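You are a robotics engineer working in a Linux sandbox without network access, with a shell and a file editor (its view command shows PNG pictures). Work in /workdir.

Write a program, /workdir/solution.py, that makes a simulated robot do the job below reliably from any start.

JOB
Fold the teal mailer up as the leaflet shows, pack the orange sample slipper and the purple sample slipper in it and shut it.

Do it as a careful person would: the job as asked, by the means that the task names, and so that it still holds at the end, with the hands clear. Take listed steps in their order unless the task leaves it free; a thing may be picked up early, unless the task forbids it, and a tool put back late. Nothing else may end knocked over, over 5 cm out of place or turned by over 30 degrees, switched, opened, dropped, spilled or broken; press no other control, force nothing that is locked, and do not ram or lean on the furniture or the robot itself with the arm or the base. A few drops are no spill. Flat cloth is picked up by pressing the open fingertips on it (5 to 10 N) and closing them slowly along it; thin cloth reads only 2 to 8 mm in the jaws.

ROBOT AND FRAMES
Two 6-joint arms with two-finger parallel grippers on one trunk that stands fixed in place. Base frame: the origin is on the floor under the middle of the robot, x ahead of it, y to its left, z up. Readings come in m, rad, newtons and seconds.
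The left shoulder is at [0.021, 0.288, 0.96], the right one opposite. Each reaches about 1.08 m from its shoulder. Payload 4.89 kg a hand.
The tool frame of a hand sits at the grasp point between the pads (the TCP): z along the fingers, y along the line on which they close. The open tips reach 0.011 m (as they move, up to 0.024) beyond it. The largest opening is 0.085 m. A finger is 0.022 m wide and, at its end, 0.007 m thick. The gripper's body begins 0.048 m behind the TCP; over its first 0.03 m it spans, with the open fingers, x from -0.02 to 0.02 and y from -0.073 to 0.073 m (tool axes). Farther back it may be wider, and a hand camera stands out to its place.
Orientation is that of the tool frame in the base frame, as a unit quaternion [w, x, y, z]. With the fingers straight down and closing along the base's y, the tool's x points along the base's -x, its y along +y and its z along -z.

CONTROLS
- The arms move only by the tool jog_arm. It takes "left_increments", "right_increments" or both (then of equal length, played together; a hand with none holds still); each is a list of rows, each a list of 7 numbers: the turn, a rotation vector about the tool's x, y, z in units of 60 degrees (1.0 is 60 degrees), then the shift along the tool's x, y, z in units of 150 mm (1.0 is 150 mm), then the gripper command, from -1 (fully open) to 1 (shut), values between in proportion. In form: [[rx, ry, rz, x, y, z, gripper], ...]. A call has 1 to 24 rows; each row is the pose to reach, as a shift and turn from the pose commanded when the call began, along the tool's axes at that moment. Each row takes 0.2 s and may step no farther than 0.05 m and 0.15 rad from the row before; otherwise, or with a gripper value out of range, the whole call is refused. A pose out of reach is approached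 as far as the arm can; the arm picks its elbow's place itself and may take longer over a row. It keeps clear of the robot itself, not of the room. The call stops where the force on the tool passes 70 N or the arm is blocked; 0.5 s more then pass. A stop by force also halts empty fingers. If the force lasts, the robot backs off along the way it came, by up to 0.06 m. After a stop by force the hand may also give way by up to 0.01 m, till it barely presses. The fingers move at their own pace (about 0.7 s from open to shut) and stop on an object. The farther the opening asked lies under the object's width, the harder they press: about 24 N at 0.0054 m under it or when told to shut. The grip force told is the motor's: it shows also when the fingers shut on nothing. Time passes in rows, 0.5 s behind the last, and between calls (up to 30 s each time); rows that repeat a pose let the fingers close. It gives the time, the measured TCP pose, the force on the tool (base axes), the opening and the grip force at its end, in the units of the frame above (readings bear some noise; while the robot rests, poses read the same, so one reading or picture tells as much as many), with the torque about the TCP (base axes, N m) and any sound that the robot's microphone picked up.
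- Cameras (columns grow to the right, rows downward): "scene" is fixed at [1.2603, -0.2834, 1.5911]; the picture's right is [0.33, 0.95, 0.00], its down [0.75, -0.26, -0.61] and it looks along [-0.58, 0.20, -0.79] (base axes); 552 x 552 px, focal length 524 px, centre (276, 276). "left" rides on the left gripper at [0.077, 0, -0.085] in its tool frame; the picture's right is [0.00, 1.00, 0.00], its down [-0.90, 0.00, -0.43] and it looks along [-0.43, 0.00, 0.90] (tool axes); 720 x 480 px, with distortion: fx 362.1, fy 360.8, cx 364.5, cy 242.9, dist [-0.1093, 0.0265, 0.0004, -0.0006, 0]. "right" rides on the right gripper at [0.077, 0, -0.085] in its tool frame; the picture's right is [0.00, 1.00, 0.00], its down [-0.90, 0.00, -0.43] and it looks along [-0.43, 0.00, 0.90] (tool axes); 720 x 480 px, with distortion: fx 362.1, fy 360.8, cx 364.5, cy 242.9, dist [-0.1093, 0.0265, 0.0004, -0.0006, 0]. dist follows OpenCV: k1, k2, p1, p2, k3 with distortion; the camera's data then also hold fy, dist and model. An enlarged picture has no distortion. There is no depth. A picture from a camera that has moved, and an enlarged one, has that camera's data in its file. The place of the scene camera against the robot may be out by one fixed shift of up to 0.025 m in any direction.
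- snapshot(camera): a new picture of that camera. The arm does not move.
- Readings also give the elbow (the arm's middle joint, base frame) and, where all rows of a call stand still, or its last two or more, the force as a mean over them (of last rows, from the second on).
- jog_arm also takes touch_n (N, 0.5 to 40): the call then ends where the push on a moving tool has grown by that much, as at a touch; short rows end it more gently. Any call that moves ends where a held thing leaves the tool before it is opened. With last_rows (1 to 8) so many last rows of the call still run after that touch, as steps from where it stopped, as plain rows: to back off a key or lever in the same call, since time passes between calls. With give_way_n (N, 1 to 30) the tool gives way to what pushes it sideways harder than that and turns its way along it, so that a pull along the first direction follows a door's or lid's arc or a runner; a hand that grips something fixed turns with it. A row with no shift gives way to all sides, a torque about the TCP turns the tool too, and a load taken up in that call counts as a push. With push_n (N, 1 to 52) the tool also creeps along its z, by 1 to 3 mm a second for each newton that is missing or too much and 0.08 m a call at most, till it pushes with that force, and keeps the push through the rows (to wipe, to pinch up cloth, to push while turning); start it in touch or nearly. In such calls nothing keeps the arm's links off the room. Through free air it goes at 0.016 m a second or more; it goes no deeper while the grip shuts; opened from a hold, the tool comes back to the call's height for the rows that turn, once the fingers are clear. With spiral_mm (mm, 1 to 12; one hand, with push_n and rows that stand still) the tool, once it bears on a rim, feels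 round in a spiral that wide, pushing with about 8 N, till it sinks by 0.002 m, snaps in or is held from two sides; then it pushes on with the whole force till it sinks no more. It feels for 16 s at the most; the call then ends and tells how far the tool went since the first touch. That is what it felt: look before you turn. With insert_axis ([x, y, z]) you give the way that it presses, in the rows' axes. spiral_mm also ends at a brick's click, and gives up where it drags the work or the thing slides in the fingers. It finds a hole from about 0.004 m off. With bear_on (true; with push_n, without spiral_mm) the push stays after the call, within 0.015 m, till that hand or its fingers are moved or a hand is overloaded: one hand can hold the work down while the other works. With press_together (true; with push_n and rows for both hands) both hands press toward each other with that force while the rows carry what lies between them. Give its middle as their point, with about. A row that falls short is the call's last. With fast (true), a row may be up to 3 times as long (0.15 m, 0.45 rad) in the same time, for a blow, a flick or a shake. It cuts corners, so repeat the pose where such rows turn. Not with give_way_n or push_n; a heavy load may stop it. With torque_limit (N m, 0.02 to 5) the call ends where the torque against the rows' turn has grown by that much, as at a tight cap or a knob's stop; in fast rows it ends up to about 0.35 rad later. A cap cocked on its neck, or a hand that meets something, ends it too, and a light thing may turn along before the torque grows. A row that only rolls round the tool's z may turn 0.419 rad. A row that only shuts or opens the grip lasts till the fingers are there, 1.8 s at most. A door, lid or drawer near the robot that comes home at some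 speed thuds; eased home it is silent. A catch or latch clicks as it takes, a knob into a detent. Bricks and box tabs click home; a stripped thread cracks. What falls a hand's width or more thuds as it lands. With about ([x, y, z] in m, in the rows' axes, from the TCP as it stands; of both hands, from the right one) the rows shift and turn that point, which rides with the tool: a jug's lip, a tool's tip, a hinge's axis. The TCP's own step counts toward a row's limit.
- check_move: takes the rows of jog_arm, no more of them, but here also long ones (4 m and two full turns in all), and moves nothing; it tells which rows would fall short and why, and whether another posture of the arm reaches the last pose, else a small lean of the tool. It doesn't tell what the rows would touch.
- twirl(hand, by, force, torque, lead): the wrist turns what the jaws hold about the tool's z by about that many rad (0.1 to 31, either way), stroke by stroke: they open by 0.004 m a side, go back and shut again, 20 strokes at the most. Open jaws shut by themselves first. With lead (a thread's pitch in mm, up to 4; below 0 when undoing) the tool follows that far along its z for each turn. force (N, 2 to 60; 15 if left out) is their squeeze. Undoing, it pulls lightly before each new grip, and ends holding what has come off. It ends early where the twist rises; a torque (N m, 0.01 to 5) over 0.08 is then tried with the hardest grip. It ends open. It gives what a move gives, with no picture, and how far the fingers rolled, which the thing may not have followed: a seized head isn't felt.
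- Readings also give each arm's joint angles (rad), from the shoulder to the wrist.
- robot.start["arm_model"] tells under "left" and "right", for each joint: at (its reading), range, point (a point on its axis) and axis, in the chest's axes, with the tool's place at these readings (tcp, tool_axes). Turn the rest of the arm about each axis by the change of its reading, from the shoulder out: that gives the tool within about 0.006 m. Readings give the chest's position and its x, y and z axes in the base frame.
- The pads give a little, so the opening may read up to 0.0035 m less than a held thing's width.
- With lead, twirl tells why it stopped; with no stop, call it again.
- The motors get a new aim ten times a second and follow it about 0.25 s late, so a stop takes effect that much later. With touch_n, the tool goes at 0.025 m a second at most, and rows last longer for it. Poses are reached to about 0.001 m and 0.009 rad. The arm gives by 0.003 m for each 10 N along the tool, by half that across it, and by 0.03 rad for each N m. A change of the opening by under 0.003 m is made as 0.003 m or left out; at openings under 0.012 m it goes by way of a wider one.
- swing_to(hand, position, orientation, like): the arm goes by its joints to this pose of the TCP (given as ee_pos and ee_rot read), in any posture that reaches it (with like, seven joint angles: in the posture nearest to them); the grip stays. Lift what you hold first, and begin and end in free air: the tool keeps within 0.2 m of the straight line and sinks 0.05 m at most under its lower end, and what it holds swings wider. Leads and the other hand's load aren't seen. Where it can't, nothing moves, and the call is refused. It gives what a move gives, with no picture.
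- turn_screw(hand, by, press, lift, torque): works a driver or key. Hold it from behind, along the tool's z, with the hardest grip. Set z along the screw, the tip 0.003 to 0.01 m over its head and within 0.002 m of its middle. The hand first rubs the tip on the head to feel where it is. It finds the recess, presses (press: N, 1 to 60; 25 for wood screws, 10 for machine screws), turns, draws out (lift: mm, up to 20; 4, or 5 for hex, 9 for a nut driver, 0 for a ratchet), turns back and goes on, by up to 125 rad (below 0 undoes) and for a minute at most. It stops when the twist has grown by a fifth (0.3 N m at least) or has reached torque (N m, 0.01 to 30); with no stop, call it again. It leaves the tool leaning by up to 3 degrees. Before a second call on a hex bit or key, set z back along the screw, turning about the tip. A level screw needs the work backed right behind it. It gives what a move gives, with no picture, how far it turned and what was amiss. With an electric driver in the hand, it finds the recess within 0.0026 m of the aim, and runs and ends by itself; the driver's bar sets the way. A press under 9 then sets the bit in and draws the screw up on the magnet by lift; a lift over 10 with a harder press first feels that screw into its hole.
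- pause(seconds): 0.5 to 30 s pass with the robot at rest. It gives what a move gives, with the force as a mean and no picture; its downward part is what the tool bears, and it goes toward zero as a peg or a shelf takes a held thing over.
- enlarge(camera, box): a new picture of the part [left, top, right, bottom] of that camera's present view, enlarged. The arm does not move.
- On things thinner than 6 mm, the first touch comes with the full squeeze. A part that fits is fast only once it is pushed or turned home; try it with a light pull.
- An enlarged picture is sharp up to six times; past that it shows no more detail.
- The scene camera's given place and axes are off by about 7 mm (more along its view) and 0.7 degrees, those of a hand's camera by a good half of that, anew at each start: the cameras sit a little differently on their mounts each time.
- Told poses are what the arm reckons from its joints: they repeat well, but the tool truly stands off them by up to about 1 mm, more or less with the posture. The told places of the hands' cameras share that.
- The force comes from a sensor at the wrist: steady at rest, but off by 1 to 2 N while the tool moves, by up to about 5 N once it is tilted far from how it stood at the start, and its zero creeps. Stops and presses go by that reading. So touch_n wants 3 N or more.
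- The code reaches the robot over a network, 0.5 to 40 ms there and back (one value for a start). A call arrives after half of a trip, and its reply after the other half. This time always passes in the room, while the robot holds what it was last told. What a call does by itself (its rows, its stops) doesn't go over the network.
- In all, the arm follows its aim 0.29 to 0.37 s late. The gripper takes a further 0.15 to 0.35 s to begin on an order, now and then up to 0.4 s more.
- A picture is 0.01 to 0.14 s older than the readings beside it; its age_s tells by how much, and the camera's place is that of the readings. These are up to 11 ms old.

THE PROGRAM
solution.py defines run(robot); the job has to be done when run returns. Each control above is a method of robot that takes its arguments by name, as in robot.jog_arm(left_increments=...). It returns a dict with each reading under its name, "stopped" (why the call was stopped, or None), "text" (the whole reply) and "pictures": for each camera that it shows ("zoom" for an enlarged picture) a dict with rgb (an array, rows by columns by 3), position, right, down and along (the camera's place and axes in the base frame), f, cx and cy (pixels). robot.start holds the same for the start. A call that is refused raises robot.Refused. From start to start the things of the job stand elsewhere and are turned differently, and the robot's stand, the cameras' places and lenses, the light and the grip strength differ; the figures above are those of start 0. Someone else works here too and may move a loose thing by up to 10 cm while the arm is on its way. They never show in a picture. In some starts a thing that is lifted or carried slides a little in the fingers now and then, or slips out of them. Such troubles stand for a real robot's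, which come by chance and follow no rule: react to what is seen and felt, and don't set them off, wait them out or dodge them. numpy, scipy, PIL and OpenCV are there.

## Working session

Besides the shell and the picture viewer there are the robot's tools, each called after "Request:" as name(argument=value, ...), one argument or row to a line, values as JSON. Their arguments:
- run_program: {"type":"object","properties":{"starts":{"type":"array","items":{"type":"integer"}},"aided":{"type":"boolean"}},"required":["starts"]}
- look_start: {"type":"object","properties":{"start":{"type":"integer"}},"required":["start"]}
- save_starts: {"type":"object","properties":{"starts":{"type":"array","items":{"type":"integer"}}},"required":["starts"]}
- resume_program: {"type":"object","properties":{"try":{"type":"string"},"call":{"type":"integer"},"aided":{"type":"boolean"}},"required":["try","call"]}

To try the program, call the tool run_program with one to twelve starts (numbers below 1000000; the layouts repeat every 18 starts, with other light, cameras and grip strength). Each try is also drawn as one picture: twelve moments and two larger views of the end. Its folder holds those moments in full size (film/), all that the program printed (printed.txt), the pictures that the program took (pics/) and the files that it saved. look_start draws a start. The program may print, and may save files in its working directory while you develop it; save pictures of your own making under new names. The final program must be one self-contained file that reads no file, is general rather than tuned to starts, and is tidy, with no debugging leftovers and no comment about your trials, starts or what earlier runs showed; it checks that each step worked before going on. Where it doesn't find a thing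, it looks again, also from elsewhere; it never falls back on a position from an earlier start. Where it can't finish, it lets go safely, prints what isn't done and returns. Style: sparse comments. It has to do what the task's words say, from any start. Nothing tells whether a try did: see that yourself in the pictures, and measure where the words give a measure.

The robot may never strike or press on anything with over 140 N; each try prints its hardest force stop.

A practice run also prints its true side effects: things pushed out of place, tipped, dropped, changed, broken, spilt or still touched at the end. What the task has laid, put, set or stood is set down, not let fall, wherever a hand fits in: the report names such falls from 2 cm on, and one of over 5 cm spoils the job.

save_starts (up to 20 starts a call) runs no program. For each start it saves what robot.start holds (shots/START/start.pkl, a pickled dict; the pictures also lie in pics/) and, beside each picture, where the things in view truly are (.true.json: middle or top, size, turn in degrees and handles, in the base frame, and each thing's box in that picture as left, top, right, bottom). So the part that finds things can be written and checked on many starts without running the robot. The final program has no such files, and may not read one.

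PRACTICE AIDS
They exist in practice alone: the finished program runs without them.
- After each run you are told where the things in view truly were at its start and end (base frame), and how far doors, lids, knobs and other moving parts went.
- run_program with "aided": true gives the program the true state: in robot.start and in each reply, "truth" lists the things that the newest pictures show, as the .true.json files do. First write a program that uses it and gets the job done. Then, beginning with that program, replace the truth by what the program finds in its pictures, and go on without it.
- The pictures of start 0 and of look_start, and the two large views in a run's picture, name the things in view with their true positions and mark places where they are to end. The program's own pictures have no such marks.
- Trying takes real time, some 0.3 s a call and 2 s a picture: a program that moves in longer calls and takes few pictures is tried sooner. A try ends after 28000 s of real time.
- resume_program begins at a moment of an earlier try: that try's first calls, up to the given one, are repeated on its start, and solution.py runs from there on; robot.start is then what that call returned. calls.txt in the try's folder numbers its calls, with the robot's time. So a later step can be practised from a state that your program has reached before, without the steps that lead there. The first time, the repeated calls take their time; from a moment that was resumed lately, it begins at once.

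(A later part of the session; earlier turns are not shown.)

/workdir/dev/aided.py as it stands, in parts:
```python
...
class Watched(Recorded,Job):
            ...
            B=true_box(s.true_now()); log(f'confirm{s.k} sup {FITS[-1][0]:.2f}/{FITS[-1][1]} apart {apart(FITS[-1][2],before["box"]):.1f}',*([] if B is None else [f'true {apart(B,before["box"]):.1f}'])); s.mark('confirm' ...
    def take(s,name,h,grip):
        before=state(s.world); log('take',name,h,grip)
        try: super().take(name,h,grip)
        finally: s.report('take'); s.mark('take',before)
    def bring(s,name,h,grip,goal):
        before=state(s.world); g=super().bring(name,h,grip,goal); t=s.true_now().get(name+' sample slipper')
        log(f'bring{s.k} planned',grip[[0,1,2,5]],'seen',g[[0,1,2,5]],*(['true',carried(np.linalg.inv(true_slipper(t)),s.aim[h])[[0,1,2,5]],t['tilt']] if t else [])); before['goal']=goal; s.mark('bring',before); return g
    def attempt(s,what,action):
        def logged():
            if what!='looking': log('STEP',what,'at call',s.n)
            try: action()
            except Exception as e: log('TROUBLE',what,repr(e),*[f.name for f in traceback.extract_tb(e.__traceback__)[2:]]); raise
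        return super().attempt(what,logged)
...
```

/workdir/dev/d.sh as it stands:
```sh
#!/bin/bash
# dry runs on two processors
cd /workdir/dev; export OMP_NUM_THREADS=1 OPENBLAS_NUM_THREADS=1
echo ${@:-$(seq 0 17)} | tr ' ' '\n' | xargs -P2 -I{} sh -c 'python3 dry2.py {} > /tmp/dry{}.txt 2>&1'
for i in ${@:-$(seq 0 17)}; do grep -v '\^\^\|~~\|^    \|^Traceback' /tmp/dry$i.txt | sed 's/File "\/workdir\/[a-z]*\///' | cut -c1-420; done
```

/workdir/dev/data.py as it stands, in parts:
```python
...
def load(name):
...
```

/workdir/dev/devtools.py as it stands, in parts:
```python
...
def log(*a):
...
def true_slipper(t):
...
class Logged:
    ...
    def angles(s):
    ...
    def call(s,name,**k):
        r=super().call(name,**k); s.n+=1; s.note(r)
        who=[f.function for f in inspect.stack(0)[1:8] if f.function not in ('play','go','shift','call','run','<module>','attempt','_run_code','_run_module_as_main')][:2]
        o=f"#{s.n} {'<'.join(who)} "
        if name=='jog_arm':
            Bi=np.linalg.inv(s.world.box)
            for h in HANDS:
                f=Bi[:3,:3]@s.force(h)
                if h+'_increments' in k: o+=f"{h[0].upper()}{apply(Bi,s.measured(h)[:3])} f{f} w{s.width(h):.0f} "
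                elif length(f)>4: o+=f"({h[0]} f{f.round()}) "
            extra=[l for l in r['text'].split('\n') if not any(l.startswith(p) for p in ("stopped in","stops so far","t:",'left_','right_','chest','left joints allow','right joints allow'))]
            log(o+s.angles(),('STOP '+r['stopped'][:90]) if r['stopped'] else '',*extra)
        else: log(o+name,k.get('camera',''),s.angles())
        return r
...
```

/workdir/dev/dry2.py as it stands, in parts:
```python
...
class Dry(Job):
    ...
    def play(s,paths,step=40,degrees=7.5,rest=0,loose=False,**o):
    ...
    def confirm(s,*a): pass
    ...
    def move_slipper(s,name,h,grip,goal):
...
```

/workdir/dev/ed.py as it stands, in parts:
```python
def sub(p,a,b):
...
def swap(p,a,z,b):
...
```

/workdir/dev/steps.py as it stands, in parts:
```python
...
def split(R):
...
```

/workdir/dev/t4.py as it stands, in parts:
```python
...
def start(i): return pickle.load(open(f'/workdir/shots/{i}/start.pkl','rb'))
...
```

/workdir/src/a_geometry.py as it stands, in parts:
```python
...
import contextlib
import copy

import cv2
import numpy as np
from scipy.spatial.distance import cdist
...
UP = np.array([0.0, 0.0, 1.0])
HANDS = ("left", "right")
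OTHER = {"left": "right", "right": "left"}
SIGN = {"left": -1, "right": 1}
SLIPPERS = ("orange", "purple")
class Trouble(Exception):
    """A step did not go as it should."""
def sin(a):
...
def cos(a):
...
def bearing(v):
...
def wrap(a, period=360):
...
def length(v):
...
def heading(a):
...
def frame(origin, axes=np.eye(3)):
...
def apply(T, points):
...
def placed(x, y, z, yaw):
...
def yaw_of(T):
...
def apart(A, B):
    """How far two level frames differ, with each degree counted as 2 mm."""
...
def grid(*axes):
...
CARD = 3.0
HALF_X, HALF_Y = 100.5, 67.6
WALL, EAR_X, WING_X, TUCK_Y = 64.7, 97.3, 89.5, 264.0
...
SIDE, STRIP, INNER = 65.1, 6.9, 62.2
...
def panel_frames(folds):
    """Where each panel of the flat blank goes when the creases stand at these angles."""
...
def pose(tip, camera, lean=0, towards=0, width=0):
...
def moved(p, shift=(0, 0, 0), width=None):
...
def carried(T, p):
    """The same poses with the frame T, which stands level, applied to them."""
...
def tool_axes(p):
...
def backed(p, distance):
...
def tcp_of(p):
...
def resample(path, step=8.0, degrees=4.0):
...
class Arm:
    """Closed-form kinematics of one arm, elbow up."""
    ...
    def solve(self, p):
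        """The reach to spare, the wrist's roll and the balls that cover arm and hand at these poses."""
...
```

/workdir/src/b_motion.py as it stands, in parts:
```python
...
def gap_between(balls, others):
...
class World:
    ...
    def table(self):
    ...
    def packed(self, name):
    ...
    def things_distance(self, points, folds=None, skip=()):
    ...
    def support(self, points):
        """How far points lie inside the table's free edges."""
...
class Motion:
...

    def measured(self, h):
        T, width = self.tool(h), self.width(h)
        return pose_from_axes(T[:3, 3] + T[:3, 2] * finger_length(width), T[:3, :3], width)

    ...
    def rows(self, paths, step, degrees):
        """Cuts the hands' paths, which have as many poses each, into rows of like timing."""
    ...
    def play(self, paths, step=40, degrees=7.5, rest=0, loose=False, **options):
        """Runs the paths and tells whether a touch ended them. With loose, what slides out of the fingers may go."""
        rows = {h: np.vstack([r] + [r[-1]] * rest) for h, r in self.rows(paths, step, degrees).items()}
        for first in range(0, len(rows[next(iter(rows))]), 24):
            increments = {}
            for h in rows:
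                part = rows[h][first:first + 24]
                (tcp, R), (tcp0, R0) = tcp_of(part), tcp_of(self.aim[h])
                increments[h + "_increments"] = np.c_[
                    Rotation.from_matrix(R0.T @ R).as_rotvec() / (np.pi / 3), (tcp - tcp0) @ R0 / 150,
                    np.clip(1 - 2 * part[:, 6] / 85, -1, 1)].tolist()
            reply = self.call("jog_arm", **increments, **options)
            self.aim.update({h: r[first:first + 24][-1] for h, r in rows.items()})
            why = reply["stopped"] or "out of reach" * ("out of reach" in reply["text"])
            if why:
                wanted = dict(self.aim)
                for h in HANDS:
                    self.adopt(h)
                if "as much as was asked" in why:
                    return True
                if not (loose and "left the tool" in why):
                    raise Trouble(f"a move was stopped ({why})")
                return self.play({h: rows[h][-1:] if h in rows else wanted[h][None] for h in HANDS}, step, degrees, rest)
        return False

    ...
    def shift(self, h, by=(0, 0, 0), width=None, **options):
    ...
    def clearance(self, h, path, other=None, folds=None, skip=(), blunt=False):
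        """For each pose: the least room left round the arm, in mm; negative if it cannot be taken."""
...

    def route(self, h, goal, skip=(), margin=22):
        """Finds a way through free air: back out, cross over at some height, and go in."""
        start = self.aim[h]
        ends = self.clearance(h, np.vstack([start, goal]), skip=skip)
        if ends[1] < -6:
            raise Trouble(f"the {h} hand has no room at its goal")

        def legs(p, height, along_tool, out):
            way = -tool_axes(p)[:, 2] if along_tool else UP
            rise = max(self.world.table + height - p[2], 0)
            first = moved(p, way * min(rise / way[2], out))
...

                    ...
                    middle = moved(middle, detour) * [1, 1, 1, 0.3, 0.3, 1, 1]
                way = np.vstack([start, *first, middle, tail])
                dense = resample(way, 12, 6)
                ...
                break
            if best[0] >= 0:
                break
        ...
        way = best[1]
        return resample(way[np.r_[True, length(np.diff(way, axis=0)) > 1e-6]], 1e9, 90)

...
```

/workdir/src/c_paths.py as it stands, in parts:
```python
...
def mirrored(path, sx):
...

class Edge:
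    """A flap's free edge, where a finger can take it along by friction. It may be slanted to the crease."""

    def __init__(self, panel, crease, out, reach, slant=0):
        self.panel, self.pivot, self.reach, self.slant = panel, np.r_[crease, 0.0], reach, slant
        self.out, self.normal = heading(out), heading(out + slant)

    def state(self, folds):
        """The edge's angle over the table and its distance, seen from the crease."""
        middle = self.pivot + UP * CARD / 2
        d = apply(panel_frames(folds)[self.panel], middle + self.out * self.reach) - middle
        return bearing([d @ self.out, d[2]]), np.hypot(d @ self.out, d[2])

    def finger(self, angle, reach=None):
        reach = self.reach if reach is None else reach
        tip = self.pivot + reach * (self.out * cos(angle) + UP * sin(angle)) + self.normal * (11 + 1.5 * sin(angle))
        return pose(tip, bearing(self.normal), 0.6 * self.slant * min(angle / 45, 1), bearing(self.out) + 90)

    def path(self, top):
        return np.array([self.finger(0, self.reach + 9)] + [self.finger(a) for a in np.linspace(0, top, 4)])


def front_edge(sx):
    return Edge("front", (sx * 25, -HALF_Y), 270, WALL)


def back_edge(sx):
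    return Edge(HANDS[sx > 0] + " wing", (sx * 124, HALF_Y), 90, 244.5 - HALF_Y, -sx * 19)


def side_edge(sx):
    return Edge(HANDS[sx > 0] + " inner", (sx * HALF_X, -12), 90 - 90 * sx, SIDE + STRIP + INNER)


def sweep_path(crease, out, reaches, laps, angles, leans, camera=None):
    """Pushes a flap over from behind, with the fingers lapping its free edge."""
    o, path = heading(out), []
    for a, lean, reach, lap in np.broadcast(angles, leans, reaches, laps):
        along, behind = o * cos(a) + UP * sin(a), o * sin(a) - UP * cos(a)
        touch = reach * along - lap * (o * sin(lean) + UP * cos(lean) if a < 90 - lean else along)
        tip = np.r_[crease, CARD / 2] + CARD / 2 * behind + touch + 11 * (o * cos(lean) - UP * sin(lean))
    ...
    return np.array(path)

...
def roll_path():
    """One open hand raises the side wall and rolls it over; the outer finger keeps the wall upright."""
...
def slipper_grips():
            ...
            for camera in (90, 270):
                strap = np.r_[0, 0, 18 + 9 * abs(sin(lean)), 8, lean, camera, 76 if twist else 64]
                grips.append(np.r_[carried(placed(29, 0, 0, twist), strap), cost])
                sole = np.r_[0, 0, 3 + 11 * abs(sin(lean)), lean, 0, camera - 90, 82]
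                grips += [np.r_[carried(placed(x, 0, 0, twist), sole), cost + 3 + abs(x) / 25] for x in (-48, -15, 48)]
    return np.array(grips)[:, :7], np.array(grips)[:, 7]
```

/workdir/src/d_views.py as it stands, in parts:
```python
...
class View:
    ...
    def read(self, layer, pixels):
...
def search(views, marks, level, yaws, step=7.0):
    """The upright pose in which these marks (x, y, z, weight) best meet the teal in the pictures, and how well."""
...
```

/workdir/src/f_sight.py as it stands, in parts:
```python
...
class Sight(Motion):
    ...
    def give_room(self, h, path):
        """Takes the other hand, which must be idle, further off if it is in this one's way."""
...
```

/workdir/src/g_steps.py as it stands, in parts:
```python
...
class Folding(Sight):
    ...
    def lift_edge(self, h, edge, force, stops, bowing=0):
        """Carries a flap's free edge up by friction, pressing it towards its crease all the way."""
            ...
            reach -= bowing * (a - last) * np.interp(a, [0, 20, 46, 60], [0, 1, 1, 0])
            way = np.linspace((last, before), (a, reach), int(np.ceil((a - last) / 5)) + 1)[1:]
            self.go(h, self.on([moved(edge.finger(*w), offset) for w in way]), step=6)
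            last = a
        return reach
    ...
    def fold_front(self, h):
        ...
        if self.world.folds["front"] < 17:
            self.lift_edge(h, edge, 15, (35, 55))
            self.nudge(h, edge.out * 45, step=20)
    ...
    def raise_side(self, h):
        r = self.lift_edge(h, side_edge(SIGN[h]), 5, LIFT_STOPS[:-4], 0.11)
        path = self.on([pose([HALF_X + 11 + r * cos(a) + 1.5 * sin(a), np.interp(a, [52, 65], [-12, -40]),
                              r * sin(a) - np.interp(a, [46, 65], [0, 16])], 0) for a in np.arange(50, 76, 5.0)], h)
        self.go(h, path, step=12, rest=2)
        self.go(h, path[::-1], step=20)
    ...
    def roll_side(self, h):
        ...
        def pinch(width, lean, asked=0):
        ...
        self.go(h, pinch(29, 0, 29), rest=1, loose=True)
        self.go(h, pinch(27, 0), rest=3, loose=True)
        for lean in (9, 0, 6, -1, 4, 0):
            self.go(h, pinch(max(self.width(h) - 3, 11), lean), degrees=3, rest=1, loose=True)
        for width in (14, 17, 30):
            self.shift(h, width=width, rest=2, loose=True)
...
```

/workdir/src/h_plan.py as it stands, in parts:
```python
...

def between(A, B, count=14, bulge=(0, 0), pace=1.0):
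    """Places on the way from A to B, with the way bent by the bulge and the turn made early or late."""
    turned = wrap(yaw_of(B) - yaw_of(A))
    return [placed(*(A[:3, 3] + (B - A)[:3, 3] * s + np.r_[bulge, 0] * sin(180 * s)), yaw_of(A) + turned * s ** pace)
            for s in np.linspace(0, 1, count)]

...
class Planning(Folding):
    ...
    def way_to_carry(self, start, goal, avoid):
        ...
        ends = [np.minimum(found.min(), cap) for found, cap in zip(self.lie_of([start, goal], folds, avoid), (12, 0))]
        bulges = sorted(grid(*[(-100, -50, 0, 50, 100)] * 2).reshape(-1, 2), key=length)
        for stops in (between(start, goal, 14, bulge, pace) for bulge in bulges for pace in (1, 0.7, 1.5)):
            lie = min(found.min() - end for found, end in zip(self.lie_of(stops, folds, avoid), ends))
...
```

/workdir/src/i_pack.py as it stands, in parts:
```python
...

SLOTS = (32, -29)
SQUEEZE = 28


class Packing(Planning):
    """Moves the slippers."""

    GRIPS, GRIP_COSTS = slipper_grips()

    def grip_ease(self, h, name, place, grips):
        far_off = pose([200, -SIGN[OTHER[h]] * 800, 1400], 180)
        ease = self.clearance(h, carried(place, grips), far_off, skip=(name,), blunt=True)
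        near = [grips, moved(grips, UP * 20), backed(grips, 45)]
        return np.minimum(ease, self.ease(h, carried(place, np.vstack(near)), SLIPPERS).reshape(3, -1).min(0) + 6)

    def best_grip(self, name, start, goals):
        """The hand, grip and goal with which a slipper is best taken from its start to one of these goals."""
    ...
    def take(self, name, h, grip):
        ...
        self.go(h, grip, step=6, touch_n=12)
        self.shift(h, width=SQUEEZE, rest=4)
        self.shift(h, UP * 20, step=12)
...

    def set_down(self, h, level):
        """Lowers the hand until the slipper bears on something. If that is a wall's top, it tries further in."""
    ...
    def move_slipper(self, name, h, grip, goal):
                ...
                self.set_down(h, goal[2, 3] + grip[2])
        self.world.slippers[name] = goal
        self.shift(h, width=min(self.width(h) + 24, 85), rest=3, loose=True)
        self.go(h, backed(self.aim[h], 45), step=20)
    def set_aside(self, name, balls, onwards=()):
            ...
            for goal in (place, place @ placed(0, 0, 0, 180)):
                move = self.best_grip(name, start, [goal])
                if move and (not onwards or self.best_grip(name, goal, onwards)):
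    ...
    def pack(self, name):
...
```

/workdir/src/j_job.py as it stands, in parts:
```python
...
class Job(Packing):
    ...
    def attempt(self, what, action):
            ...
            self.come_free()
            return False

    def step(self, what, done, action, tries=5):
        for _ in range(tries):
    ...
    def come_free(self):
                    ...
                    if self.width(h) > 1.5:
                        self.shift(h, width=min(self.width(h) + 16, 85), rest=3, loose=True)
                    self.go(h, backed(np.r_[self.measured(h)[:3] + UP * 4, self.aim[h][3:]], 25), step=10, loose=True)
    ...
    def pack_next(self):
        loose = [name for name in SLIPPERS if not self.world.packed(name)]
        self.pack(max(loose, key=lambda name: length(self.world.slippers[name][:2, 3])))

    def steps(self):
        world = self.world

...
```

```bash
cd /workdir && for s in 20 21 24 26 28; do echo == $s; grep -E 'roll_side|fold_side' runs/051_start$s/log.txt | grep -E '^#[0-9]+ (roll_side|fold_side)' | python3 -c "
import sys,re
o=''
for l in sys.stdin:
    l=re.sub(r'\[ +','[',re.sub(' +',' ',l))
    m=re.search(r'[LR]\[([^]]*)\] f\[([^]]*)\] w(\d+)',l); p=list(map(float,m.group(1).split())); f=list(map(float,m.group(2).split()))
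    if p[2]>20 and f[2]<8: 
        if o: print(o); o=''
        continue
    g=re.search(r'\([lr] f\[([^]]*)\]',l); g=list(map(float,g.group(1).split())) if g else [0,0,0]
    side='l' if p[0]<0 else 'r'; T=re.search(side+r'T=(-?\d+)',l); I=re.search(side+r'I=(-?\d+)',l); b=re.search(r'BOX \[(\S+)',l)
    o+=f'| x{abs(p[0]):.0f} w{m.group(3)} f{f[0]:.0f} h{g[0]:.0f},{g[2]:.0f} T{T and T.group(1)} b{float(b.group(1)) if b else 0:.0f}'+'*'*l.count('click')
"; done | cut -c1-330
```

```text
== 20
| x83 w44 f0 h1,13 T99 b2| x87 w30 f2 h-1,13 T99 b2| x90 w9 f-6 h2,14 T69 b8| x94 w14 f13 h-8,14 T67 b2| x96 w9 f2 h-6,13 T81 b1**| x96 w12 f8 h-6,12 T80 b1| x96 w9 f-1 h-6,12 T81 b1| x96 w10 f6 h-6,12 T80 b2| x96 w9 f0 h-5,12 T81 b2| x96 w14 f0 h-5,13 T81 b2| x96 w17 f0 h-5,13 T81 b2| x95 w30 f-0 h-5,13 T81 b2
| x96 w0 f-0 h-5,12 T85 b2
| x84 w44 f-2 h1,15 T99 b0| x89 w28 f-0 h0,16 T99 b0| x94 w9 f10 h-6,17 T71 b-4| x96 w14 f-11 h6,15 T68 b0| x98 w9 f0 h3,16 T80 b0**| x97 w12 f-8 h4,16 T80 b0| x97 w9 f0 h1,16 T80 b0| x97 w10 f-5 h2,16 T80 b0| x98 w9 f-2 h1,16 T80 b0| x98 w14 f-1 h1,16 T80 b0| x98 w17 f-1 h1,16 T80 b0| x97 w30 f-1 h1,16 T80 b0
| x97 w0 f-1 h1,15 T84 b0
== 21
| x83 w45 f0 h0,15 T92 b1| x87 w29 f-2 h1,15 T96 b1| x90 w18 f-7 h3,16 T75 b3| x94 w13 f1 h3,18 T69 b2| x96 w9 f-3 h1,16 T81 b1**| x96 w12 f3 h0,16 T80 b1| x97 w9 f-3 h0,16 T81 b1| x96 w10 f1 h0,16 T80 b1| x96 w9 f-4 h1,16 T81 b1| x96 w14 f-1 h1,16 T81 b1| x96 w17 f-1 h1,16 T81 b1| x96 w30 f-1 h1,16 T81 b1
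| x96 w0 f-1 h0,15 T85 b1
| x83 w47 f-0 h0,15 T100 b0| x88 w30 f2 h-1,14 T99 b0| x90 w23 f6 h-3,15 T86 b-2| x93 w16 f3 h-3,16 T72 b-2| x96 w9 f3 h-3,15 T71 b-2| x97 w12 f-6 h-1,15 T69 b-0| x98 w9 f4 h-1,15 T77 b0| x97 w10 f-0 h-1,15 T74 b0| x97 w9 f4 h-1,15 T77 b0| x96 w14 f-0 h-1,15 T77 b0| x96 w17 f-0 h-1,15 T77 b0| x96 w30 f-0 h-1,15 T77 b0
| x95 w0 f0 h-1,15 T88 b0**
== 24
| x83 w45 f1 h1,14 T81 b0| x88 w30 f-3 h1,14 T84 b0| x91 w9 f-9 h4,16 T70 b6| x94 w14 f11 h-6,15 T66 b2| x96 w9 f2 h-5,14 T80 b2**| x95 w12 f8 h-5,15 T78 b2| x95 w9 f-2 h-3,15 T79 b2| x95 w10 f7 h-3,16 T78 b2| x96 w9 f1 h-3,15 T78 b2| x96 w14 f0 h-3,15 T78 b2| x96 w17 f1 h-3,15 T78 b2| x96 w30 f1 h-3,15 T78 b2
| x96 w0 f1 h-3,15 T78 b2
| x83 w44 f-1 h1,14 T99 b-2| x87 w30 f-2 h1,14 T98 b-2| x93 w9 f5 h-2,15 T71 b-5| x95 w13 f-12 h7,14 T68 b0| x97 w9 f0 h5,13 T81 b0**| x96 w12 f-7 h5,14 T80 b0| x97 w9 f-1 h5,13 T81 b0| x97 w10 f-8 h5,14 T81 b0| x97 w9 f-0 h5,13 T82 b0| x97 w14 f0 h5,14 T82 b0| x97 w17 f-0 h5,14 T82 b0| x97 w30 f0 h5,14 T82 b0
| x96 w0 f0 h5,13 T86 b0
== 26
| x83 w47 f1 h1,14 T95 b1| x87 w29 f2 h1,14 T98 b1| x90 w23 f-4 h1,14 T87 b1| x94 w14 f-3 h2,14 T69 b1| x96 w10 f-1 h1,14 T81 b1**| x97 w12 f6 h-3,14 T81 b0| x98 w9 f-3 h-2,14 T81 b0| x97 w10 f2 h-2,14 T81 b0| x97 w9 f-2 h-2,14 T81 b0| x96 w14 f0 h-2,14 T81 b0| x97 w18 f0 h-2,14 T81 b0| x97 w30 f0 h-2,14 T81 b0
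| x96 w0 f-0 h-2,13 T84 b0
| x83 w44 f-2 h1,14 T99 b0| x88 w28 f-2 h1,14 T99 b0| x90 w25 f2 h1,14 T92 b0| x93 w16 f6 h-1,14 T74 b-1| x94 w15 f-3 h-0,14 T72 b-1| x96 w12 f-4 h-0,14 T69 b-1| x97 w9 f-0 h0,14 T74 b0| x97 w11 f-6 h0,14 T74 b0| x97 w9 f-1 h-0,14 T79 b0| x97 w14 f-1 h0,14 T79 b0| x97 w16 f-1 h0,14 T79 b0| x97 w30 f-1 h0,14 T79 b0
| x97 w0 f-1 h0,14 T85 b0**
== 28
| x84 w46 f1 h3,14 T98 b2| x88 w30 f2 h2,13 T98 b1| x90 w9 f-1 h3,15 T70 b7
| x83 w45 f0 h-1,13 T79 b0| x88 w30 f-2 h-1,14 T79 b0| x92 w9 f-12 h6,14 T80 b6**| x95 w13 f10 h-6,15 T78 b2| x96 w9 f1 h-3,12 T80 b2| x96 w11 f8 h-5,13 T78 b0| x96 w9 f-0 h-3,13 T79 b2| x96 w10 f5 h-3,14 T79 b0| x96 w9 f-1 h-3,10 T80 b2| x96 w14 f1 h-2,13 T80 b2| x95 w17 f1 h-2,13 T80 b2| x96 w30 f0 h-2,13 T80 b2
| x96 w0 f0 h-3,12 T85 b2
| x84 w46 f-1 h1,14 T99 b0| x88 w29 f-3 h1,14 T99 b0| x93 w9 f7 h-3,15 T72 b-4| x96 w12 f-13 h5,18 T68 b-1| x97 w9 f-0 h5,13 T79 b-1| x97 w11 f-10 h5,15 T76 b0| x97 w9 f-2 h4,13 T79 b0| x97 w10 f-8 h4,14 T78 b0| x97 w9 f1 h4,14 T79 b0| x97 w14 f-1 h4,14 T80 b0| x97 w17 f-1 h4,14 T80 b0| x97 w30 f-1 h4,14 T80 b0
| x96 w0 f0 h4,13 T85 b0**
```

```bash
cd /workdir && ls runs/051_start28 | head; grep -n -i 'limit' runs/051_start28/calls.txt runs/051_start28/printed.txt | cut -c1-500; sed -n 425,428p runs/051_start28/calls.txt | cut -c1-300
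cat > dev/t8.py <<'E'
import sys,pickle,glob; sys.path.insert(0,'/workdir/dev')
from devtools import *
from j_job import *
for s in (20,21,24,26,28):
    st=pickle.load(open(f'/workdir/data/051_start{s}/start.pkl','rb'))
    chest=np.array(st['chest position'])*1000; arms={h:Arm(st['arm_model'][h],chest) for h in HANDS}
    txt=open(f'/workdir/runs/051_start{s}/log.txt').read().split('STEP ')
    import re
    for t in txt:
        m=re.match(r'folding the (\w+) side',t)
        if m:
            h=m.group(1); k=re.search(r'\nconfirm(\d+)',t).group(1); D=pickle.load(open(f'/workdir/data/051_start{s}/{k}.pkl','rb'))
            B=D['after']['box']; g=moved(D['aim'][OTHER[h]],-UP*8)
            p=carried(B,mirrored([pose([88.5,0,14],270,0,0,w) for w in (29,9)],SIGN[h]))
            full=carried(B,mirrored(roll_path(),SIGN[h]))
            print(s,h,carried(np.linalg.inv(B),g),[round(gap_between(arms[h].solve(q)[2],arms[OTHER[h]].solve(g)[2])) for q in p],round(gap_between(arms[h].solve(full)[2],arms[OTHER[h]].solve(g)[2])))
E
cd dev && python3 t8.py
```

```text
calls.txt
film
film.png
log.txt
pics
printed.txt
solution.py
runs/051_start28/printed.txt:8:folding the left side: a move was stopped (stopped in row 4 (right hand): the force on the tool passed its limit at 70 N (the readings are from after the stop); the commanded pose is now the measured one)
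425 675.6 s jog_arm
426 676.8 s jog_arm
427 679.1 s jog_arm
428 680.3 s jog_arm
20 left [ 40.    5.    5.3   8.5  -8.5 -45.    0. ] [34, 38] 23
20 right [-20.    5.    3.9  -8.5  -8.5 315.    0. ] [21, 21] 15
21 left [ 40.    5.    5.3   8.5  -8.5 -45.    0. ] [34, 38] 23
21 right [-20.    5.    3.9  -8.5  -8.5 315.    0. ] [21, 21] 15
24 left [ 40.    5.    5.3   8.5  -8.5 -45.    0. ] [34, 38] 23
24 right [-20.    5.    3.9  -8.5  -8.5 -45.    0. ] [21, 21] 15
26 left [ 40.    5.    5.3   8.5  -8.5 -45.    0. ] [34, 38] 23
26 right [-20.    5.    3.9  -8.5  -8.5 -45.    0. ] [21, 21] 15
28 left [ 40.    5.    5.3   8.5  -8.5 -45.    0. ] [34, 38] 23
28 left [ 40.    5.    5.3   8.5  -8.5 -45.    0. ] [34, 38] 23
28 right [-20.    5.    3.9  -8.5  -8.5 315.    0. ] [21, 21] 15
```

```bash
cd /workdir && cat dev/ed.py dev/dry2.py | cut -c1-240; sed -n 1,200p dev/dry.py | cut -c1-200 | head -40; sed -n '/^class SlipperFit/,$p' src/e_fit.py
```

```text
def sub(p,a,b):
    import glob
    p=glob.glob('/workdir/src/'+p+'_*.py')[0] if len(p)==1 else '/workdir/'+p
    s=open(p).read(); assert a in s,(p,a); open(p,'w').write(s.replace(a,b))
def swap(p,a,z,b):
    import glob
    p=glob.glob('/workdir/src/'+p+'_*.py')[0] if len(p)==1 else '/workdir/'+p
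    s=open(p).read(); i=s.index(a); j=s.index(z,i+1) if z else len(s); open(p,'w').write(s[:i]+b+s[j:])
# kinematic dry run of the whole job: dry2.py [layouts]
from dry import *
from j_job import *
import time,traceback
CORN=pickle.load(open('/workdir/dev/corners.pkl','rb'))
class Dry(Job):
    def who(s): return '<'.join([f.function for f in inspect.stack(0)[2:12] if f.function not in ('play','go','shift','nudge','<lambda>','step','work','<module>','withdraw_both','look','route')][:2])
    def play(s,paths,step=40,degrees=7.5,rest=0,loose=False,**o):
        rows=s.rows(paths,step,degrees); s.calls+=-(-len(next(iter(rows.values())))//24); s.t+=0.2*(len(next(iter(rows.values())))+rest)+0.5
        for h,r in rows.items():
            spare,roll,b=s.arms[h].solve(r); c,rad=b[...,:3],b[...,3]
            m={'spare':spare.min()-5,'roll':173-np.abs(roll).max(),'room':(s.world.room_distance(c)-rad).min()-12,'arms':gap_between(b,s.arms[OTHER[h]].solve(s.aim[OTHER[h]])[2])-4}
            w=s.who()
            if 'slipper' not in w: m['slipper']=(s.world.slipper_distance(c)-rad).min()+3
            for k,v in m.items():
                if v<0: s.notes[f'{w} {h[0]} {k}']=min(round(v),s.notes.get(f'{w} {h[0]} {k}',0))
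            s.aim[h]=r[-1]
    def measured(s,h): return s.aim[h].copy() if hasattr(s,'aim') else super().measured(h)
    def width(s,h): return {0:3,28:34}.get(s.aim[h][6],s.aim[h][6]) if hasattr(s,'aim') else 85
    def press(s,h,p,force): s.travel(h,moved(p,UP*8)); s.go(h,p)
    def bite(s,h,touch,normal,force): s.travel(h,moved(touch,normal*7+UP*9)); s.go(h,touch); s.f=force+1; s.n=normal@s.world.box[:3,:3]; return None
    def felt(s,h,zero): return s.n*s.f*1.2+UP*s.f*0.6 if zero is None else UP*30
    def best_hold(s,*a):
        p,r=super().best_hold(*a)
        if r<3: s.notes['HOLD '+s.who()]=round(r)
        return p,r
    def view(s,*a): s.pics+=1
    def masked(s,v): return []
    def look(s,*a): s.withdraw_both(); s.views()
    def find_slipper(s,name,v): return s.world.slippers[name]
    def roll_side(s,h): super().roll_side(h); s.clicks=2
    def confirm(s,*a): pass
    def come_free(s): traceback.print_exc(limit=-4); raise SystemError
    def survey(s,l):
        T=truths(s.i); W=s.world; W.box=true_box(T); W.leaflet=true_leaflet(T['mailer leaflet']); W.corner=CORN[s.i].copy(); W.corner[2,3]=739.5
        W.slippers={c:true_slipper(T[c+' sample slipper']) for c in SLIPPERS}; s.B0=W.box
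        s.W=W.corner; W.corner=None; s.play,p=(lambda P,**k:s.aim.update({h:P[h][-1] for h in P})),s.play; s.overview(*l); W.corner=s.W; del s.play; s.round_trip()
    def carry(s,h,grip,stops): s.moves.append(f'C{h[0]}>{stops[-1][0,3]:.0f},{stops[-1][1,3]:.0f},{yaw_of(stops[-1]):.0f}'); super().carry(h,grip,stops)
    def move_slipper(s,name,h,grip,goal):
        s.moves.append(f'{name[0]}{h[0]}({grip[0]:.0f},{length(grip[3:5]):.0f})>{goal[0,3]:.0f},{goal[1,3]:.0f}'); super().move_slipper(name,h,grip,goal)
if __name__=='__main__':
  for i in [int(a) for a in sys.argv[1:]] or range(18):
    R=FakeRobot(i); R.Refused=KeyError; b=Dry(R); b.i=i; b.calls=b.t=b.pics=0; b.notes={}; b.moves=[]; t=time.time()
    try: print(*b.work()[:1],end="")
    except SystemError: pass
    except Trouble: traceback.print_exc(limit=-4)
    f=lambda B: f'({B[0,3]:.0f},{B[1,3]:.0f},{yaw_of(B):.0f})'
    print(i,f(b.B0),*[f(getattr(b,k)) for k in ('first_place',) if hasattr(b,k)],*b.moves,f'calls {b.calls} pics {b.pics} t {b.t:.0f} cpu {time.time()-t:.0f}',b.notes,flush=True)
from t4 import *
class FakeRobot:
    def __init__(s,i): s.start=start(i)
def explain(s,h,p,skip=()):
    spare,roll,b=s.arms[h].solve(p); c,r=b[...,:3],b[...,3]; th=s.arms[OTHER[h]].solve(s.aim[OTHER[h]])[2][0]
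    room=s.world.room_distance(c)-r; things=s.world.things_distance(c,None,skip)-r
    arms=(cdist(c.reshape(-1,3),th[:,:3])-th[:,3]).min(1).reshape(r.shape)-r
    return f'spare {spare.min():.0f} roll {np.abs(roll).max():.0f} room {room.min():.0f}@{room.min(0).argmin()} things {things.min():.0f}@{things.min(0).argmin()} arms {arms.min():.0f}'
class SlipperFit:
    """Matches a slipper's outline to the patches of its colour. What is teal may hide it."""

    RIM = ((-69, 5), (-65, 14), (-55, 21), (-40, 23), (28, 27), (50, 24), (60, 19), (66, 12), (69, 3))
    SOLE = np.array([(k * x, k * y * side, z) for x, y in RIM for side in (-1, 1) for k, z in ((0.96, 1), (1, 14))])
    STRAP = np.array([(x, half * cos(a), 14 + rise * sin(a)) for x, half, rise in ((-8, 24, 0), (8, 26, 27), (54, 22, 10))
                      for a in range(0, 181, 20)])

    def __init__(self, views, name, near):
        self.views, self.name = views, name
        colour, open_ = [view.layers[name] for view in views], [1 - view.layers["teal"] * 0.9 for view in views]
        self.colour, self.area, self.gain = (Silhouettes(views, gains, near, 1) for gains in (
            colour, open_, [c - o / 2 for c, o in zip(colour, open_)]))

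    def shapes(self, T, margin=0):
        return [apply(T, shape * (1 + margin / np.r_[SLIPPER_HALF, 41])) for shape in (self.SOLE, self.STRAP)]

    def score(self, T):
        return self.gain.score(self.shapes(T))

    def shown(self, T):
        return self.area.score(self.shapes(T)) > 4000

    def overlap(self, T):
        inside, around = (self.colour.score(self.shapes(T, margin)) for margin in (0, 18))
        return inside / (self.area.score(self.shapes(T)) + around - inside + 800)

    def settle(self, T, aloft=False):
        return climb(self.score, T, (4, 2, 1), 50, aloft)[0]

    def patches(self, level):
        found = []
        for view in self.views:
            mask = view.layers[self.name] * view.layers["clear"] > 0.6
            _, _, sizes, middles = cv2.connectedComponentsWithStats(mask.astype(np.uint8))
            for size, ray in zip(sizes[1:, 4], view.rays(middles)[1:]):
                far = (level + 18 - view.pose[2, 3]) / min(ray[2], -0.1)
                point = view.pose[:3, 3] + far * ray
                if 900 < size * (far / view.focal[0]) ** 2 < 25000 and all(length(point - p) > 25 for p in found):
                    found.append(point)
        return found

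    def near(self, places):
        """Poses near these places that cover a fair part of a patch."""
        turned = [max((placed(*place, yaw) for yaw in range(0, 360, 20)), key=self.score) for place in places]
        rough = [climb(self.score, T, (16, 8), 50)[0] for T in turned]
        return [T for T in rough if self.overlap(T) > 0.35]

    def best(self, poses):
        """The best match that starts from one of these poses, whichever way the toe points, and its overlap."""
        found = [max((self.settle(T @ placed(0, 0, 0, yaw)) for yaw in (0, 180)), key=self.score) for T in poses]
        return max([(0, None)] + [(self.overlap(T), T) for T in found if self.shown(T)], key=lambda match: match[0])
```

```bash
cd /workdir && cp -r src /workdir/dev/src_051 && cat > dev/a.py <<'E'
from ed import *
# edge with hand-over
swap('c','class Edge:','def sweep_path','''class Edge:
    """A flap's free edge, where the fingers can take it along by friction. It may be slanted to the crease."""

    def __init__(self, panel, crease, out, reach, side, width, slant=0):
        self.panel, self.pivot, self.reach, self.side, self.width = panel, np.r_[crease, 0.0], reach, side, width
        self.out, self.normal = heading(out), heading(out + slant)
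        self.hand_over = np.degrees(np.array([0, 7.5, 9]) / reach)

    def state(self, folds):
        """The edge's angle over the table and its distance, seen from the crease."""
        middle = self.pivot + UP * CARD / 2
        d = apply(panel_frames(folds)[self.panel], middle + self.out * self.reach) - middle
        return bearing([d @ self.out, d[2]]), np.hypot(d @ self.out, d[2])

    def finger(self, angle, reach=None):
        """One finger picks the edge off the table. The hand then tips and turns until the other one laps it."""
        reach, span, facing = self.reach if reach is None else reach, self.width + 7, bearing(self.normal)
        lap, gap = (np.interp(angle, self.hand_over, values) for values in ((-0.7, 6.5, 6.5), (2, 2, -0.7)))
        tilt, turned = np.degrees(np.arcsin([lap / span, gap / span]))
        p = pose(self.pivot + reach * (self.out * cos(angle) + UP * sin(angle)), facing - self.side * turned,
                 tilt, facing + self.side * 90, self.width)
        return moved(p, tool_axes(p) @ [11, self.side * span / 2, 0] - UP * lap
                     + self.normal * (CARD / 2 * sin(angle) + max(gap, 0)))

    def path(self, top):
        return np.array([self.finger(0, self.reach + 9)] + [self.finger(a) for a in (0, 10, top / 2, top)])


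def front_edge(sx):
    return Edge("front", (sx * 18.5, -HALF_Y), 270, WALL, sx, 30)


def back_edge(sx):
    return Edge(HANDS[sx > 0] + " wing", (sx * 128, HALF_Y), 90, 243.1 - HALF_Y, -sx, 16, -sx * 19)


def side_edge(sx):
    return Edge(HANDS[sx > 0] + " inner", (sx * HALF_X, -15), 90 - 90 * sx, SIDE + STRIP + INNER, -sx, 24)


''')
sub('g','''            way = np.linspace((last, before), (a, reach), int(np.ceil((a - last) / 5)) + 1)[1:]
            self.go(h, self.on([moved(edge.finger(*w), offset) for w in way]), step=6)
''','''            angles = np.union1d(np.linspace(last, a, int(np.ceil((a - last) / 5)) + 1), edge.hand_over.clip(last, a))
            way = [edge.finger(b, np.interp(b, [last, a], [before, reach])) for b in angles[1:]]
            self.go(h, self.on(moved(way, offset)), step=6, degrees=3)
''')
sub('g',"self.lift_edge(h, edge, 15, (35, 55))","self.lift_edge(h, edge, 15, (9, 35, 55))")
swap('g','''        r = self.lift_edge(h, side_edge''','''        self.go(h, path, step=12, rest=2)''','''        edge = side_edge(SIGN[h])
        reach = self.lift_edge(h, edge, 5, LIFT_STOPS[:-4], 0.11)
        path = self.on([moved(edge.finger(a, reach), -UP * np.interp(a, [46, 65], [0, 10])) for a in range(50, 76, 5)])
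''')
swap('g','''        self.go(h, pinch(27, 0), rest=3''','''        for width in (14''','''        for lean in (0, 0, 9, 0, 6, -1, 4, 0):
            width = self.width(h)
            self.go(h, pinch(max(width - 5, 11), lean, (width - 9) * (width > 21.5)), degrees=3, rest=2, loose=True)
''')
# play
sub('a','import copy\n','import copy\nimport itertools\nimport re\n')
swap('b','''                if not (loose and "left the tool"''','''        return False

    def adopt''','''                if "left the tool" not in why or not (loose or any(map(self.holding, rows))):
                    raise Trouble(f"a move was stopped ({why})")
                done = first + int(re.search(r"\\d+", why)[0])
                remaining = {h: rows[h][min(done, count - 1):] if h in rows else wanted[h][None] for h in HANDS}
                return self.play(remaining, step, degrees, 0, loose and count > 1, **options)
''')
sub('b','''        for first in range(0, len(rows[next(iter(rows))]), 24):''','''        count = len(rows[next(iter(rows))])
        for first in range(0, count, 24):''')
sub('b','''    def measured(self, h):''','''    def holding(self, h):
        return self.width(h) > self.aim[h][6] + 0.8 and self.reading[h + "_grasp_force"] > 2.5

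    def measured(self, h):''')
swap('b','''    def route(self''','''        def legs(''','''    def slack(self, h, way, margin, **options):
        """By how much a way keeps more than this margin of room round the arm. Less will do near its ends."""
        dense = resample(np.c_[way[:, :5], np.unwrap(way[:, 5], period=360), way[:, 6]], 12, 6)
        if np.abs(self.arms[h].solve(dense)[1]).max() > 174:
            return -np.inf
        gone, room = np.r_[0, np.cumsum(length(np.diff(dense[:, :6], axis=0)))], self.clearance(h, dense, **options)
        return (room - np.minimum(room[0] + 0.15 * gone - 3, room[-1] + 0.15 * (gone[-1] - gone) - 3).clip(None, margin)).min()

    def route(self, h, goal, skip=(), margin=22):
        """Finds a way through free air: back out, cross over at some height, and go in."""
        start = self.aim[h]
        if self.clearance(h, goal, skip=skip)[0] < -6:
            raise Trouble(f"the {h} hand has no room at its goal")

''')
swap('b','''                way = np.vstack([start, *first, middle, tail])''','''            if best[0] >= 0:''','''                way = resample(np.vstack([start, *first, middle, tail]), 1e9, 90)
                best = max(best, (self.slack(h, way, margin, skip=skip), way), key=lambda found: found[0])
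''')
sub('b',"return resample(way[np.r_[True, length(np.diff(way, axis=0)) > 1e-6]], 1e9, 90)","return way[np.r_[True, length(np.diff(way, axis=0)) > 1e-6]]")
sub('h','''def between(A, B, count=14, bulge=(0, 0), pace=1.0):''','''BULGES = sorted(grid(*[(-1, -0.5, 0, 0.5, 1)] * 2).reshape(-1, 2), key=length)


def between(A, B, count=14, bulge=(0, 0), pace=1.0, long_turn=False):''')
sub('h','''    turned = wrap(yaw_of(B) - yaw_of(A))
''','''    turned = wrap(yaw_of(B) - yaw_of(A))
    turned -= 360 * np.sign(turned) * long_turn
''')
sub('h','''        bulges = sorted(grid(*[(-100, -50, 0, 50, 100)] * 2).reshape(-1, 2), key=length)
        for stops in (between(start, goal, 14, bulge, pace) for bulge in bulges for''','''        for stops in (between(start, goal, 14, 100 * bulge, pace) for bulge in BULGES for''')
sub('c','''18 + 9 * abs(sin(lean)), 8, lean''','''17 + 9 * abs(sin(lean)), 10, lean''')
sub('c','placed(29, 0, 0, twist)','placed(31, 0, 0, twist)')
sub('c','''cost + 3 + abs(x) / 25] for x in (-48, -15, 48)]''','''cost + 4] for x in (-15, 30)]''')
swap('i','SLOTS =','class Packing','''SLOTS = (32, -29)
GATES = ((200, -12), (-200, -12), (0, -125))


def squeezed(grip):
    """A grip with the opening that holds the soft slipper firmly but does not squash it out of the fingers."""
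    return moved(grip, width=37 if grip[6] > 80 else 32)


def far_off(h):
    return pose([200, -SIGN[h] * 800, 1400], 180)


''')
sub('i','''        far_off = pose([200, -SIGN[OTHER[h]] * 800, 1400], 180)
''','')
sub('i','grips), far_off, skip','grips), far_off(OTHER[h]), skip')
swap('i','    def best_grip(','    def take(','''    def ways_out(self, place, height):
        """Ways from a place to where a slipper hangs free at this height. Only the mailer's walls need more."""
        box, level = self.world.box, self.world.table

        def at(T, z):
            return placed(*T[:2, 3], level + z, yaw_of(place))

        x, y, z = (np.linalg.inv(box) @ place)[:3, 3]
        if abs(x) > HALF_X + 10 or abs(y) > HALF_Y + 10:
            return [[at(place, max(height, z + 18))]]
        high = max(85, z + 18)
        return [[at(place, high), at(box @ frame([x, -12, 0]), high), at(gate, high), at(gate, height)]
                for gate in (box @ frame([*xy, 0]) for xy in GATES)]

    def ways_between(self, start, goal):
        for height, bulge, pace, long_turn in itertools.product((20, 60), BULGES, (1.5, 0.6, 4), (False, True)):
            for out, back in itertools.product(self.ways_out(start, height), self.ways_out(goal, height)):
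                if len(out) > 1 and len(back) > 1 and abs(wrap(yaw_of(start) - yaw_of(goal))) < 60:
                    out, back = out[:2], back[:2]
                yield out[:-1] + between(out[-1], back[-1], 12, 160 * bulge, pace, long_turn), back[::-1]

    def way_to_bring(self, name, h, grip, start, goal):
        """The hand's way with a slipper, low and over the table, and the last part of it apart."""
        world, arm, (tcp, R) = self.world, self.arms[h], tcp_of(grip)
        least = min(70, *world.support([start[:3, 3], goal[:3, 3]]) - 5)
        sole = grid(np.linspace(-55, 55, 5), (-13, 13), [15]).reshape(-1, 3)
        arm.load = np.c_[(sole - tcp) @ R, np.full(len(sole), 15)]
        try:
            for legs in self.ways_between(start, goal):
                middles = np.array([T[:3, 3] + UP * 15 for T in legs[0]])
                if world.support(middles).min() > least and world.things_distance(middles, skip=(name,)).min() > 22:
                    legs = [np.array([carried(T, grip) for T in leg]) for leg in legs]
                    if arm.solve(legs[0])[0].min() > 0 and self.slack(
                            h, np.vstack(legs), 14, other=far_off(OTHER[h]), skip=(name,)) >= 0:
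                        return legs
        finally:
            arm.load = arm.load[:0]
        return None

    def best_move(self, name, start, goals):
        """The hand, grip, goal and way with which a slipper is best taken from its start to one of these goals."""
        options = []
        for h in HANDS:
            taking = np.minimum(self.grip_ease(h, name, start, self.GRIPS), 10)
            k = np.flatnonzero(taking > 1)
            for goal in goals if len(k) else ():
                ease = np.minimum(taking[k], self.grip_ease(h, name, goal, moved(self.GRIPS[k], width=58)))
                score = np.where(ease > 1, 30 + ease - self.GRIP_COSTS[k], 0)
                options.append((score.max(), h, self.GRIPS[k[score.argmax()]], goal))
        for score, h, grip, goal in sorted(options, key=lambda option: -option[0]):
            legs = score > 0 and self.way_to_bring(name, h, squeezed(grip), start, goal)
            if legs:
                return h, grip, goal, legs
        return None

''')
swap('i','''        self.shift(h, width=SQUEEZE, rest=4)''','    def set_down','''        self.shift(h, width=squeezed(grip)[6], rest=4, loose=True)
        if not self.holding(h):
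            raise Trouble("the slipper is not in the fingers")
        self.shift(h, UP * 18, step=12)

''')
swap('i','    def move_slipper','''        self.world.slippers[name] = goal
''','''    def move_slipper(self, name, h, grip, goal, legs):
        self.give_room(h, np.vstack([backed(legs[0][0], 60), *legs]))
        self.take(name, h, grip)
        del self.world.slippers[name]
        try:
            self.go(h, legs[0], step=25, degrees=6, rest=1)
            if len(legs[1]) > 1:
                self.confirm()
                self.go(h, legs[1], step=25, rest=1)
        finally:
            if self.holding(h):
                self.set_down(h, goal[2, 3] + grip[2])
''')
sub('i','self.best_grip(','self.best_move(')
swap('j','''        loose = [name for name in SLIPPERS if not''','''
    def steps''','''        self.pack(next(name for name in SLIPPERS if not self.world.packed(name)))
''')
sub('j','self.width(h) + 16','self.width(h) + 22')
sub('dev/dry2.py','{0:3,28:34}','{0:3,32:35,37:42}')
sub('dev/dry2.py','    def confirm(s,*a): pass','    def confirm(s,*a): pass\n    def holding(s,h): return True')
swap('dev/dry2.py','    def move_slipper','if __name__','''    def move_slipper(s,name,h,grip,goal,legs):
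        s.moves.append(f'{name[0]}{h[0]}({grip[0]:.0f},{length(grip[3:5]):.0f})>{goal[0,3]:.0f},{goal[1,3]:.0f}^{legs[0][5,2]-s.world.table-grip[2]:.0f}'); super().move_slipper(name,h,grip,goal,legs)
''')
swap('dev/aided.py','    def bring(','    def attempt','''    def set_down(s,h,level):
        for n in SLIPPERS:
            t=s.fresh.get(n+' sample slipper')
            if t and n not in s.world.slippers: log('bring true grip',carried(np.linalg.inv(true_slipper(t)),s.aim[h])[[0,1,2,5]],t['tilt'])
        super().set_down(h,level)
''')
sub('dev/devtools.py','''w{s.width(h):.0f} "''','''w{s.width(h):.0f} "+(f"g{s.reading[h+'_grasp_force']:.0f} " if s.holding(h) and s.width(h)>25 else '')''')
E
cd dev && python3 a.py && time ./d.sh
```

```text
Still running in the background as job /tmp/bash_jobs.1000/b1aaf9c16388 (pid 5037).
```

```bash
cd /workdir; ps aux | grep dry2 | head -5 | cut -c1-150; ls -lt /tmp/dry*.txt | head -8; for i in $(seq 0 8); do tail -1 /tmp/dry$i.txt | cut -c1-300; done
```

```text
agent     5045  0.0  0.0   3660  2416 ?        S    23:41   0:00 xargs -P2 -I{} sh -c python3 dry2.py {} > /tmp/dry{}.txt 2>&1
agent     5113  0.0  0.1   5260  4192 ?        S    23:48   0:00 sh -c python3 dry2.py 8 > /tmp/dry8.txt 2>&1
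agent     5123  0.0  0.1   5260  4140 ?        S    23:49   0:00 sh -c python3 dry2.py 9 > /tmp/dry9.txt 2>&1
-rw-r--r-- 1 agent agent   0 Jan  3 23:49 /tmp/dry9.txt
-rw-r--r-- 1 agent agent 865 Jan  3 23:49 /tmp/dry6.txt
-rw-r--r-- 1 agent agent   0 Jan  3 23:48 /tmp/dry8.txt
-rw-r--r-- 1 agent agent 161 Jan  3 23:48 /tmp/dry7.txt
-rw-r--r-- 1 agent agent 907 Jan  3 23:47 /tmp/dry1.txt
-rw-r--r-- 1 agent agent 860 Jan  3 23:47 /tmp/dry5.txt
-rw-r--r-- 1 agent agent 132 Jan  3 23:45 /tmp/dry4.txt
-rw-r--r-- 1 agent agent 214 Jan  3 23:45 /tmp/dry3.txt
0 (650,-100,-15) (650,-100,-15) ol(31,10)>321,97^20 Cr>471,-99,-100 or(31,22)>505,-93^20 pr(31,41)>803,-148^20 pl(31,14)>441,-106^20 calls 296 pics 70 t 622 cpu 64 {}
1 (662,-501,-53) (512,-351,-53) or(31,10)>682,79^20 Cr>476,-206,-110 Cr>494,-189,-80 or(31,10)>735,-199^60 or(31,22)>524,-172^20 calls 256 pics 61 t 552 cpu 355 {}
2 (733,81,28) (733,81,28) ol(31,10)>290,42^20 Cl>513,3,-90 or(31,22)>545,15^20 pl(31,61)>808,159^20 pr(31,14)>484,-9^60 calls 301 pics 70 t 639 cpu 27 {}
3 (785,5,67) (695,-55,67) ol(31,22)>295,280^20 Cr>445,5,-90 ol(31,22)>477,17^20 pr(31,51)>775,-80^20 pl(31,14)>416,-7^20 calls 303 pics 73 t 643 cpu 102 {'travel<take l spare': -3, 'take<move_slipper l spare': -2}
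4 (698,18,-5) (698,18,-5) ol(31,10)>321,4^20 Cl>498,2,-90 ol(31,22)>530,14^60 pl(31,14)>469,-10^20 calls 284 pics 64 t 596 cpu 7 {}
5 (745,20,-24) (745,20,-24) ol(31,10)>384,26^20 Cl>524,27,-90 ol(31,22)>556,15^20 calls 222 pics 49 t 449 cpu 146 {}
6 (746,-161,-43) (716,-161,-43) ol(31,10)>628,317^20 Cr>524,12,-90 ol(31,22)>556,24^20 calls 228 pics 52 t 463 cpu 113 {}
7 (805,7,46) (745,-53,46) ol(31,10)>329,65^20 Cr>519,-70,-100 ol(31,22)>549,-87^20 pr(-15,50)>794,-152^20 pl(31,14)>489,-77^20 calls 304 pics 73 t 640 cpu 37 {}
```

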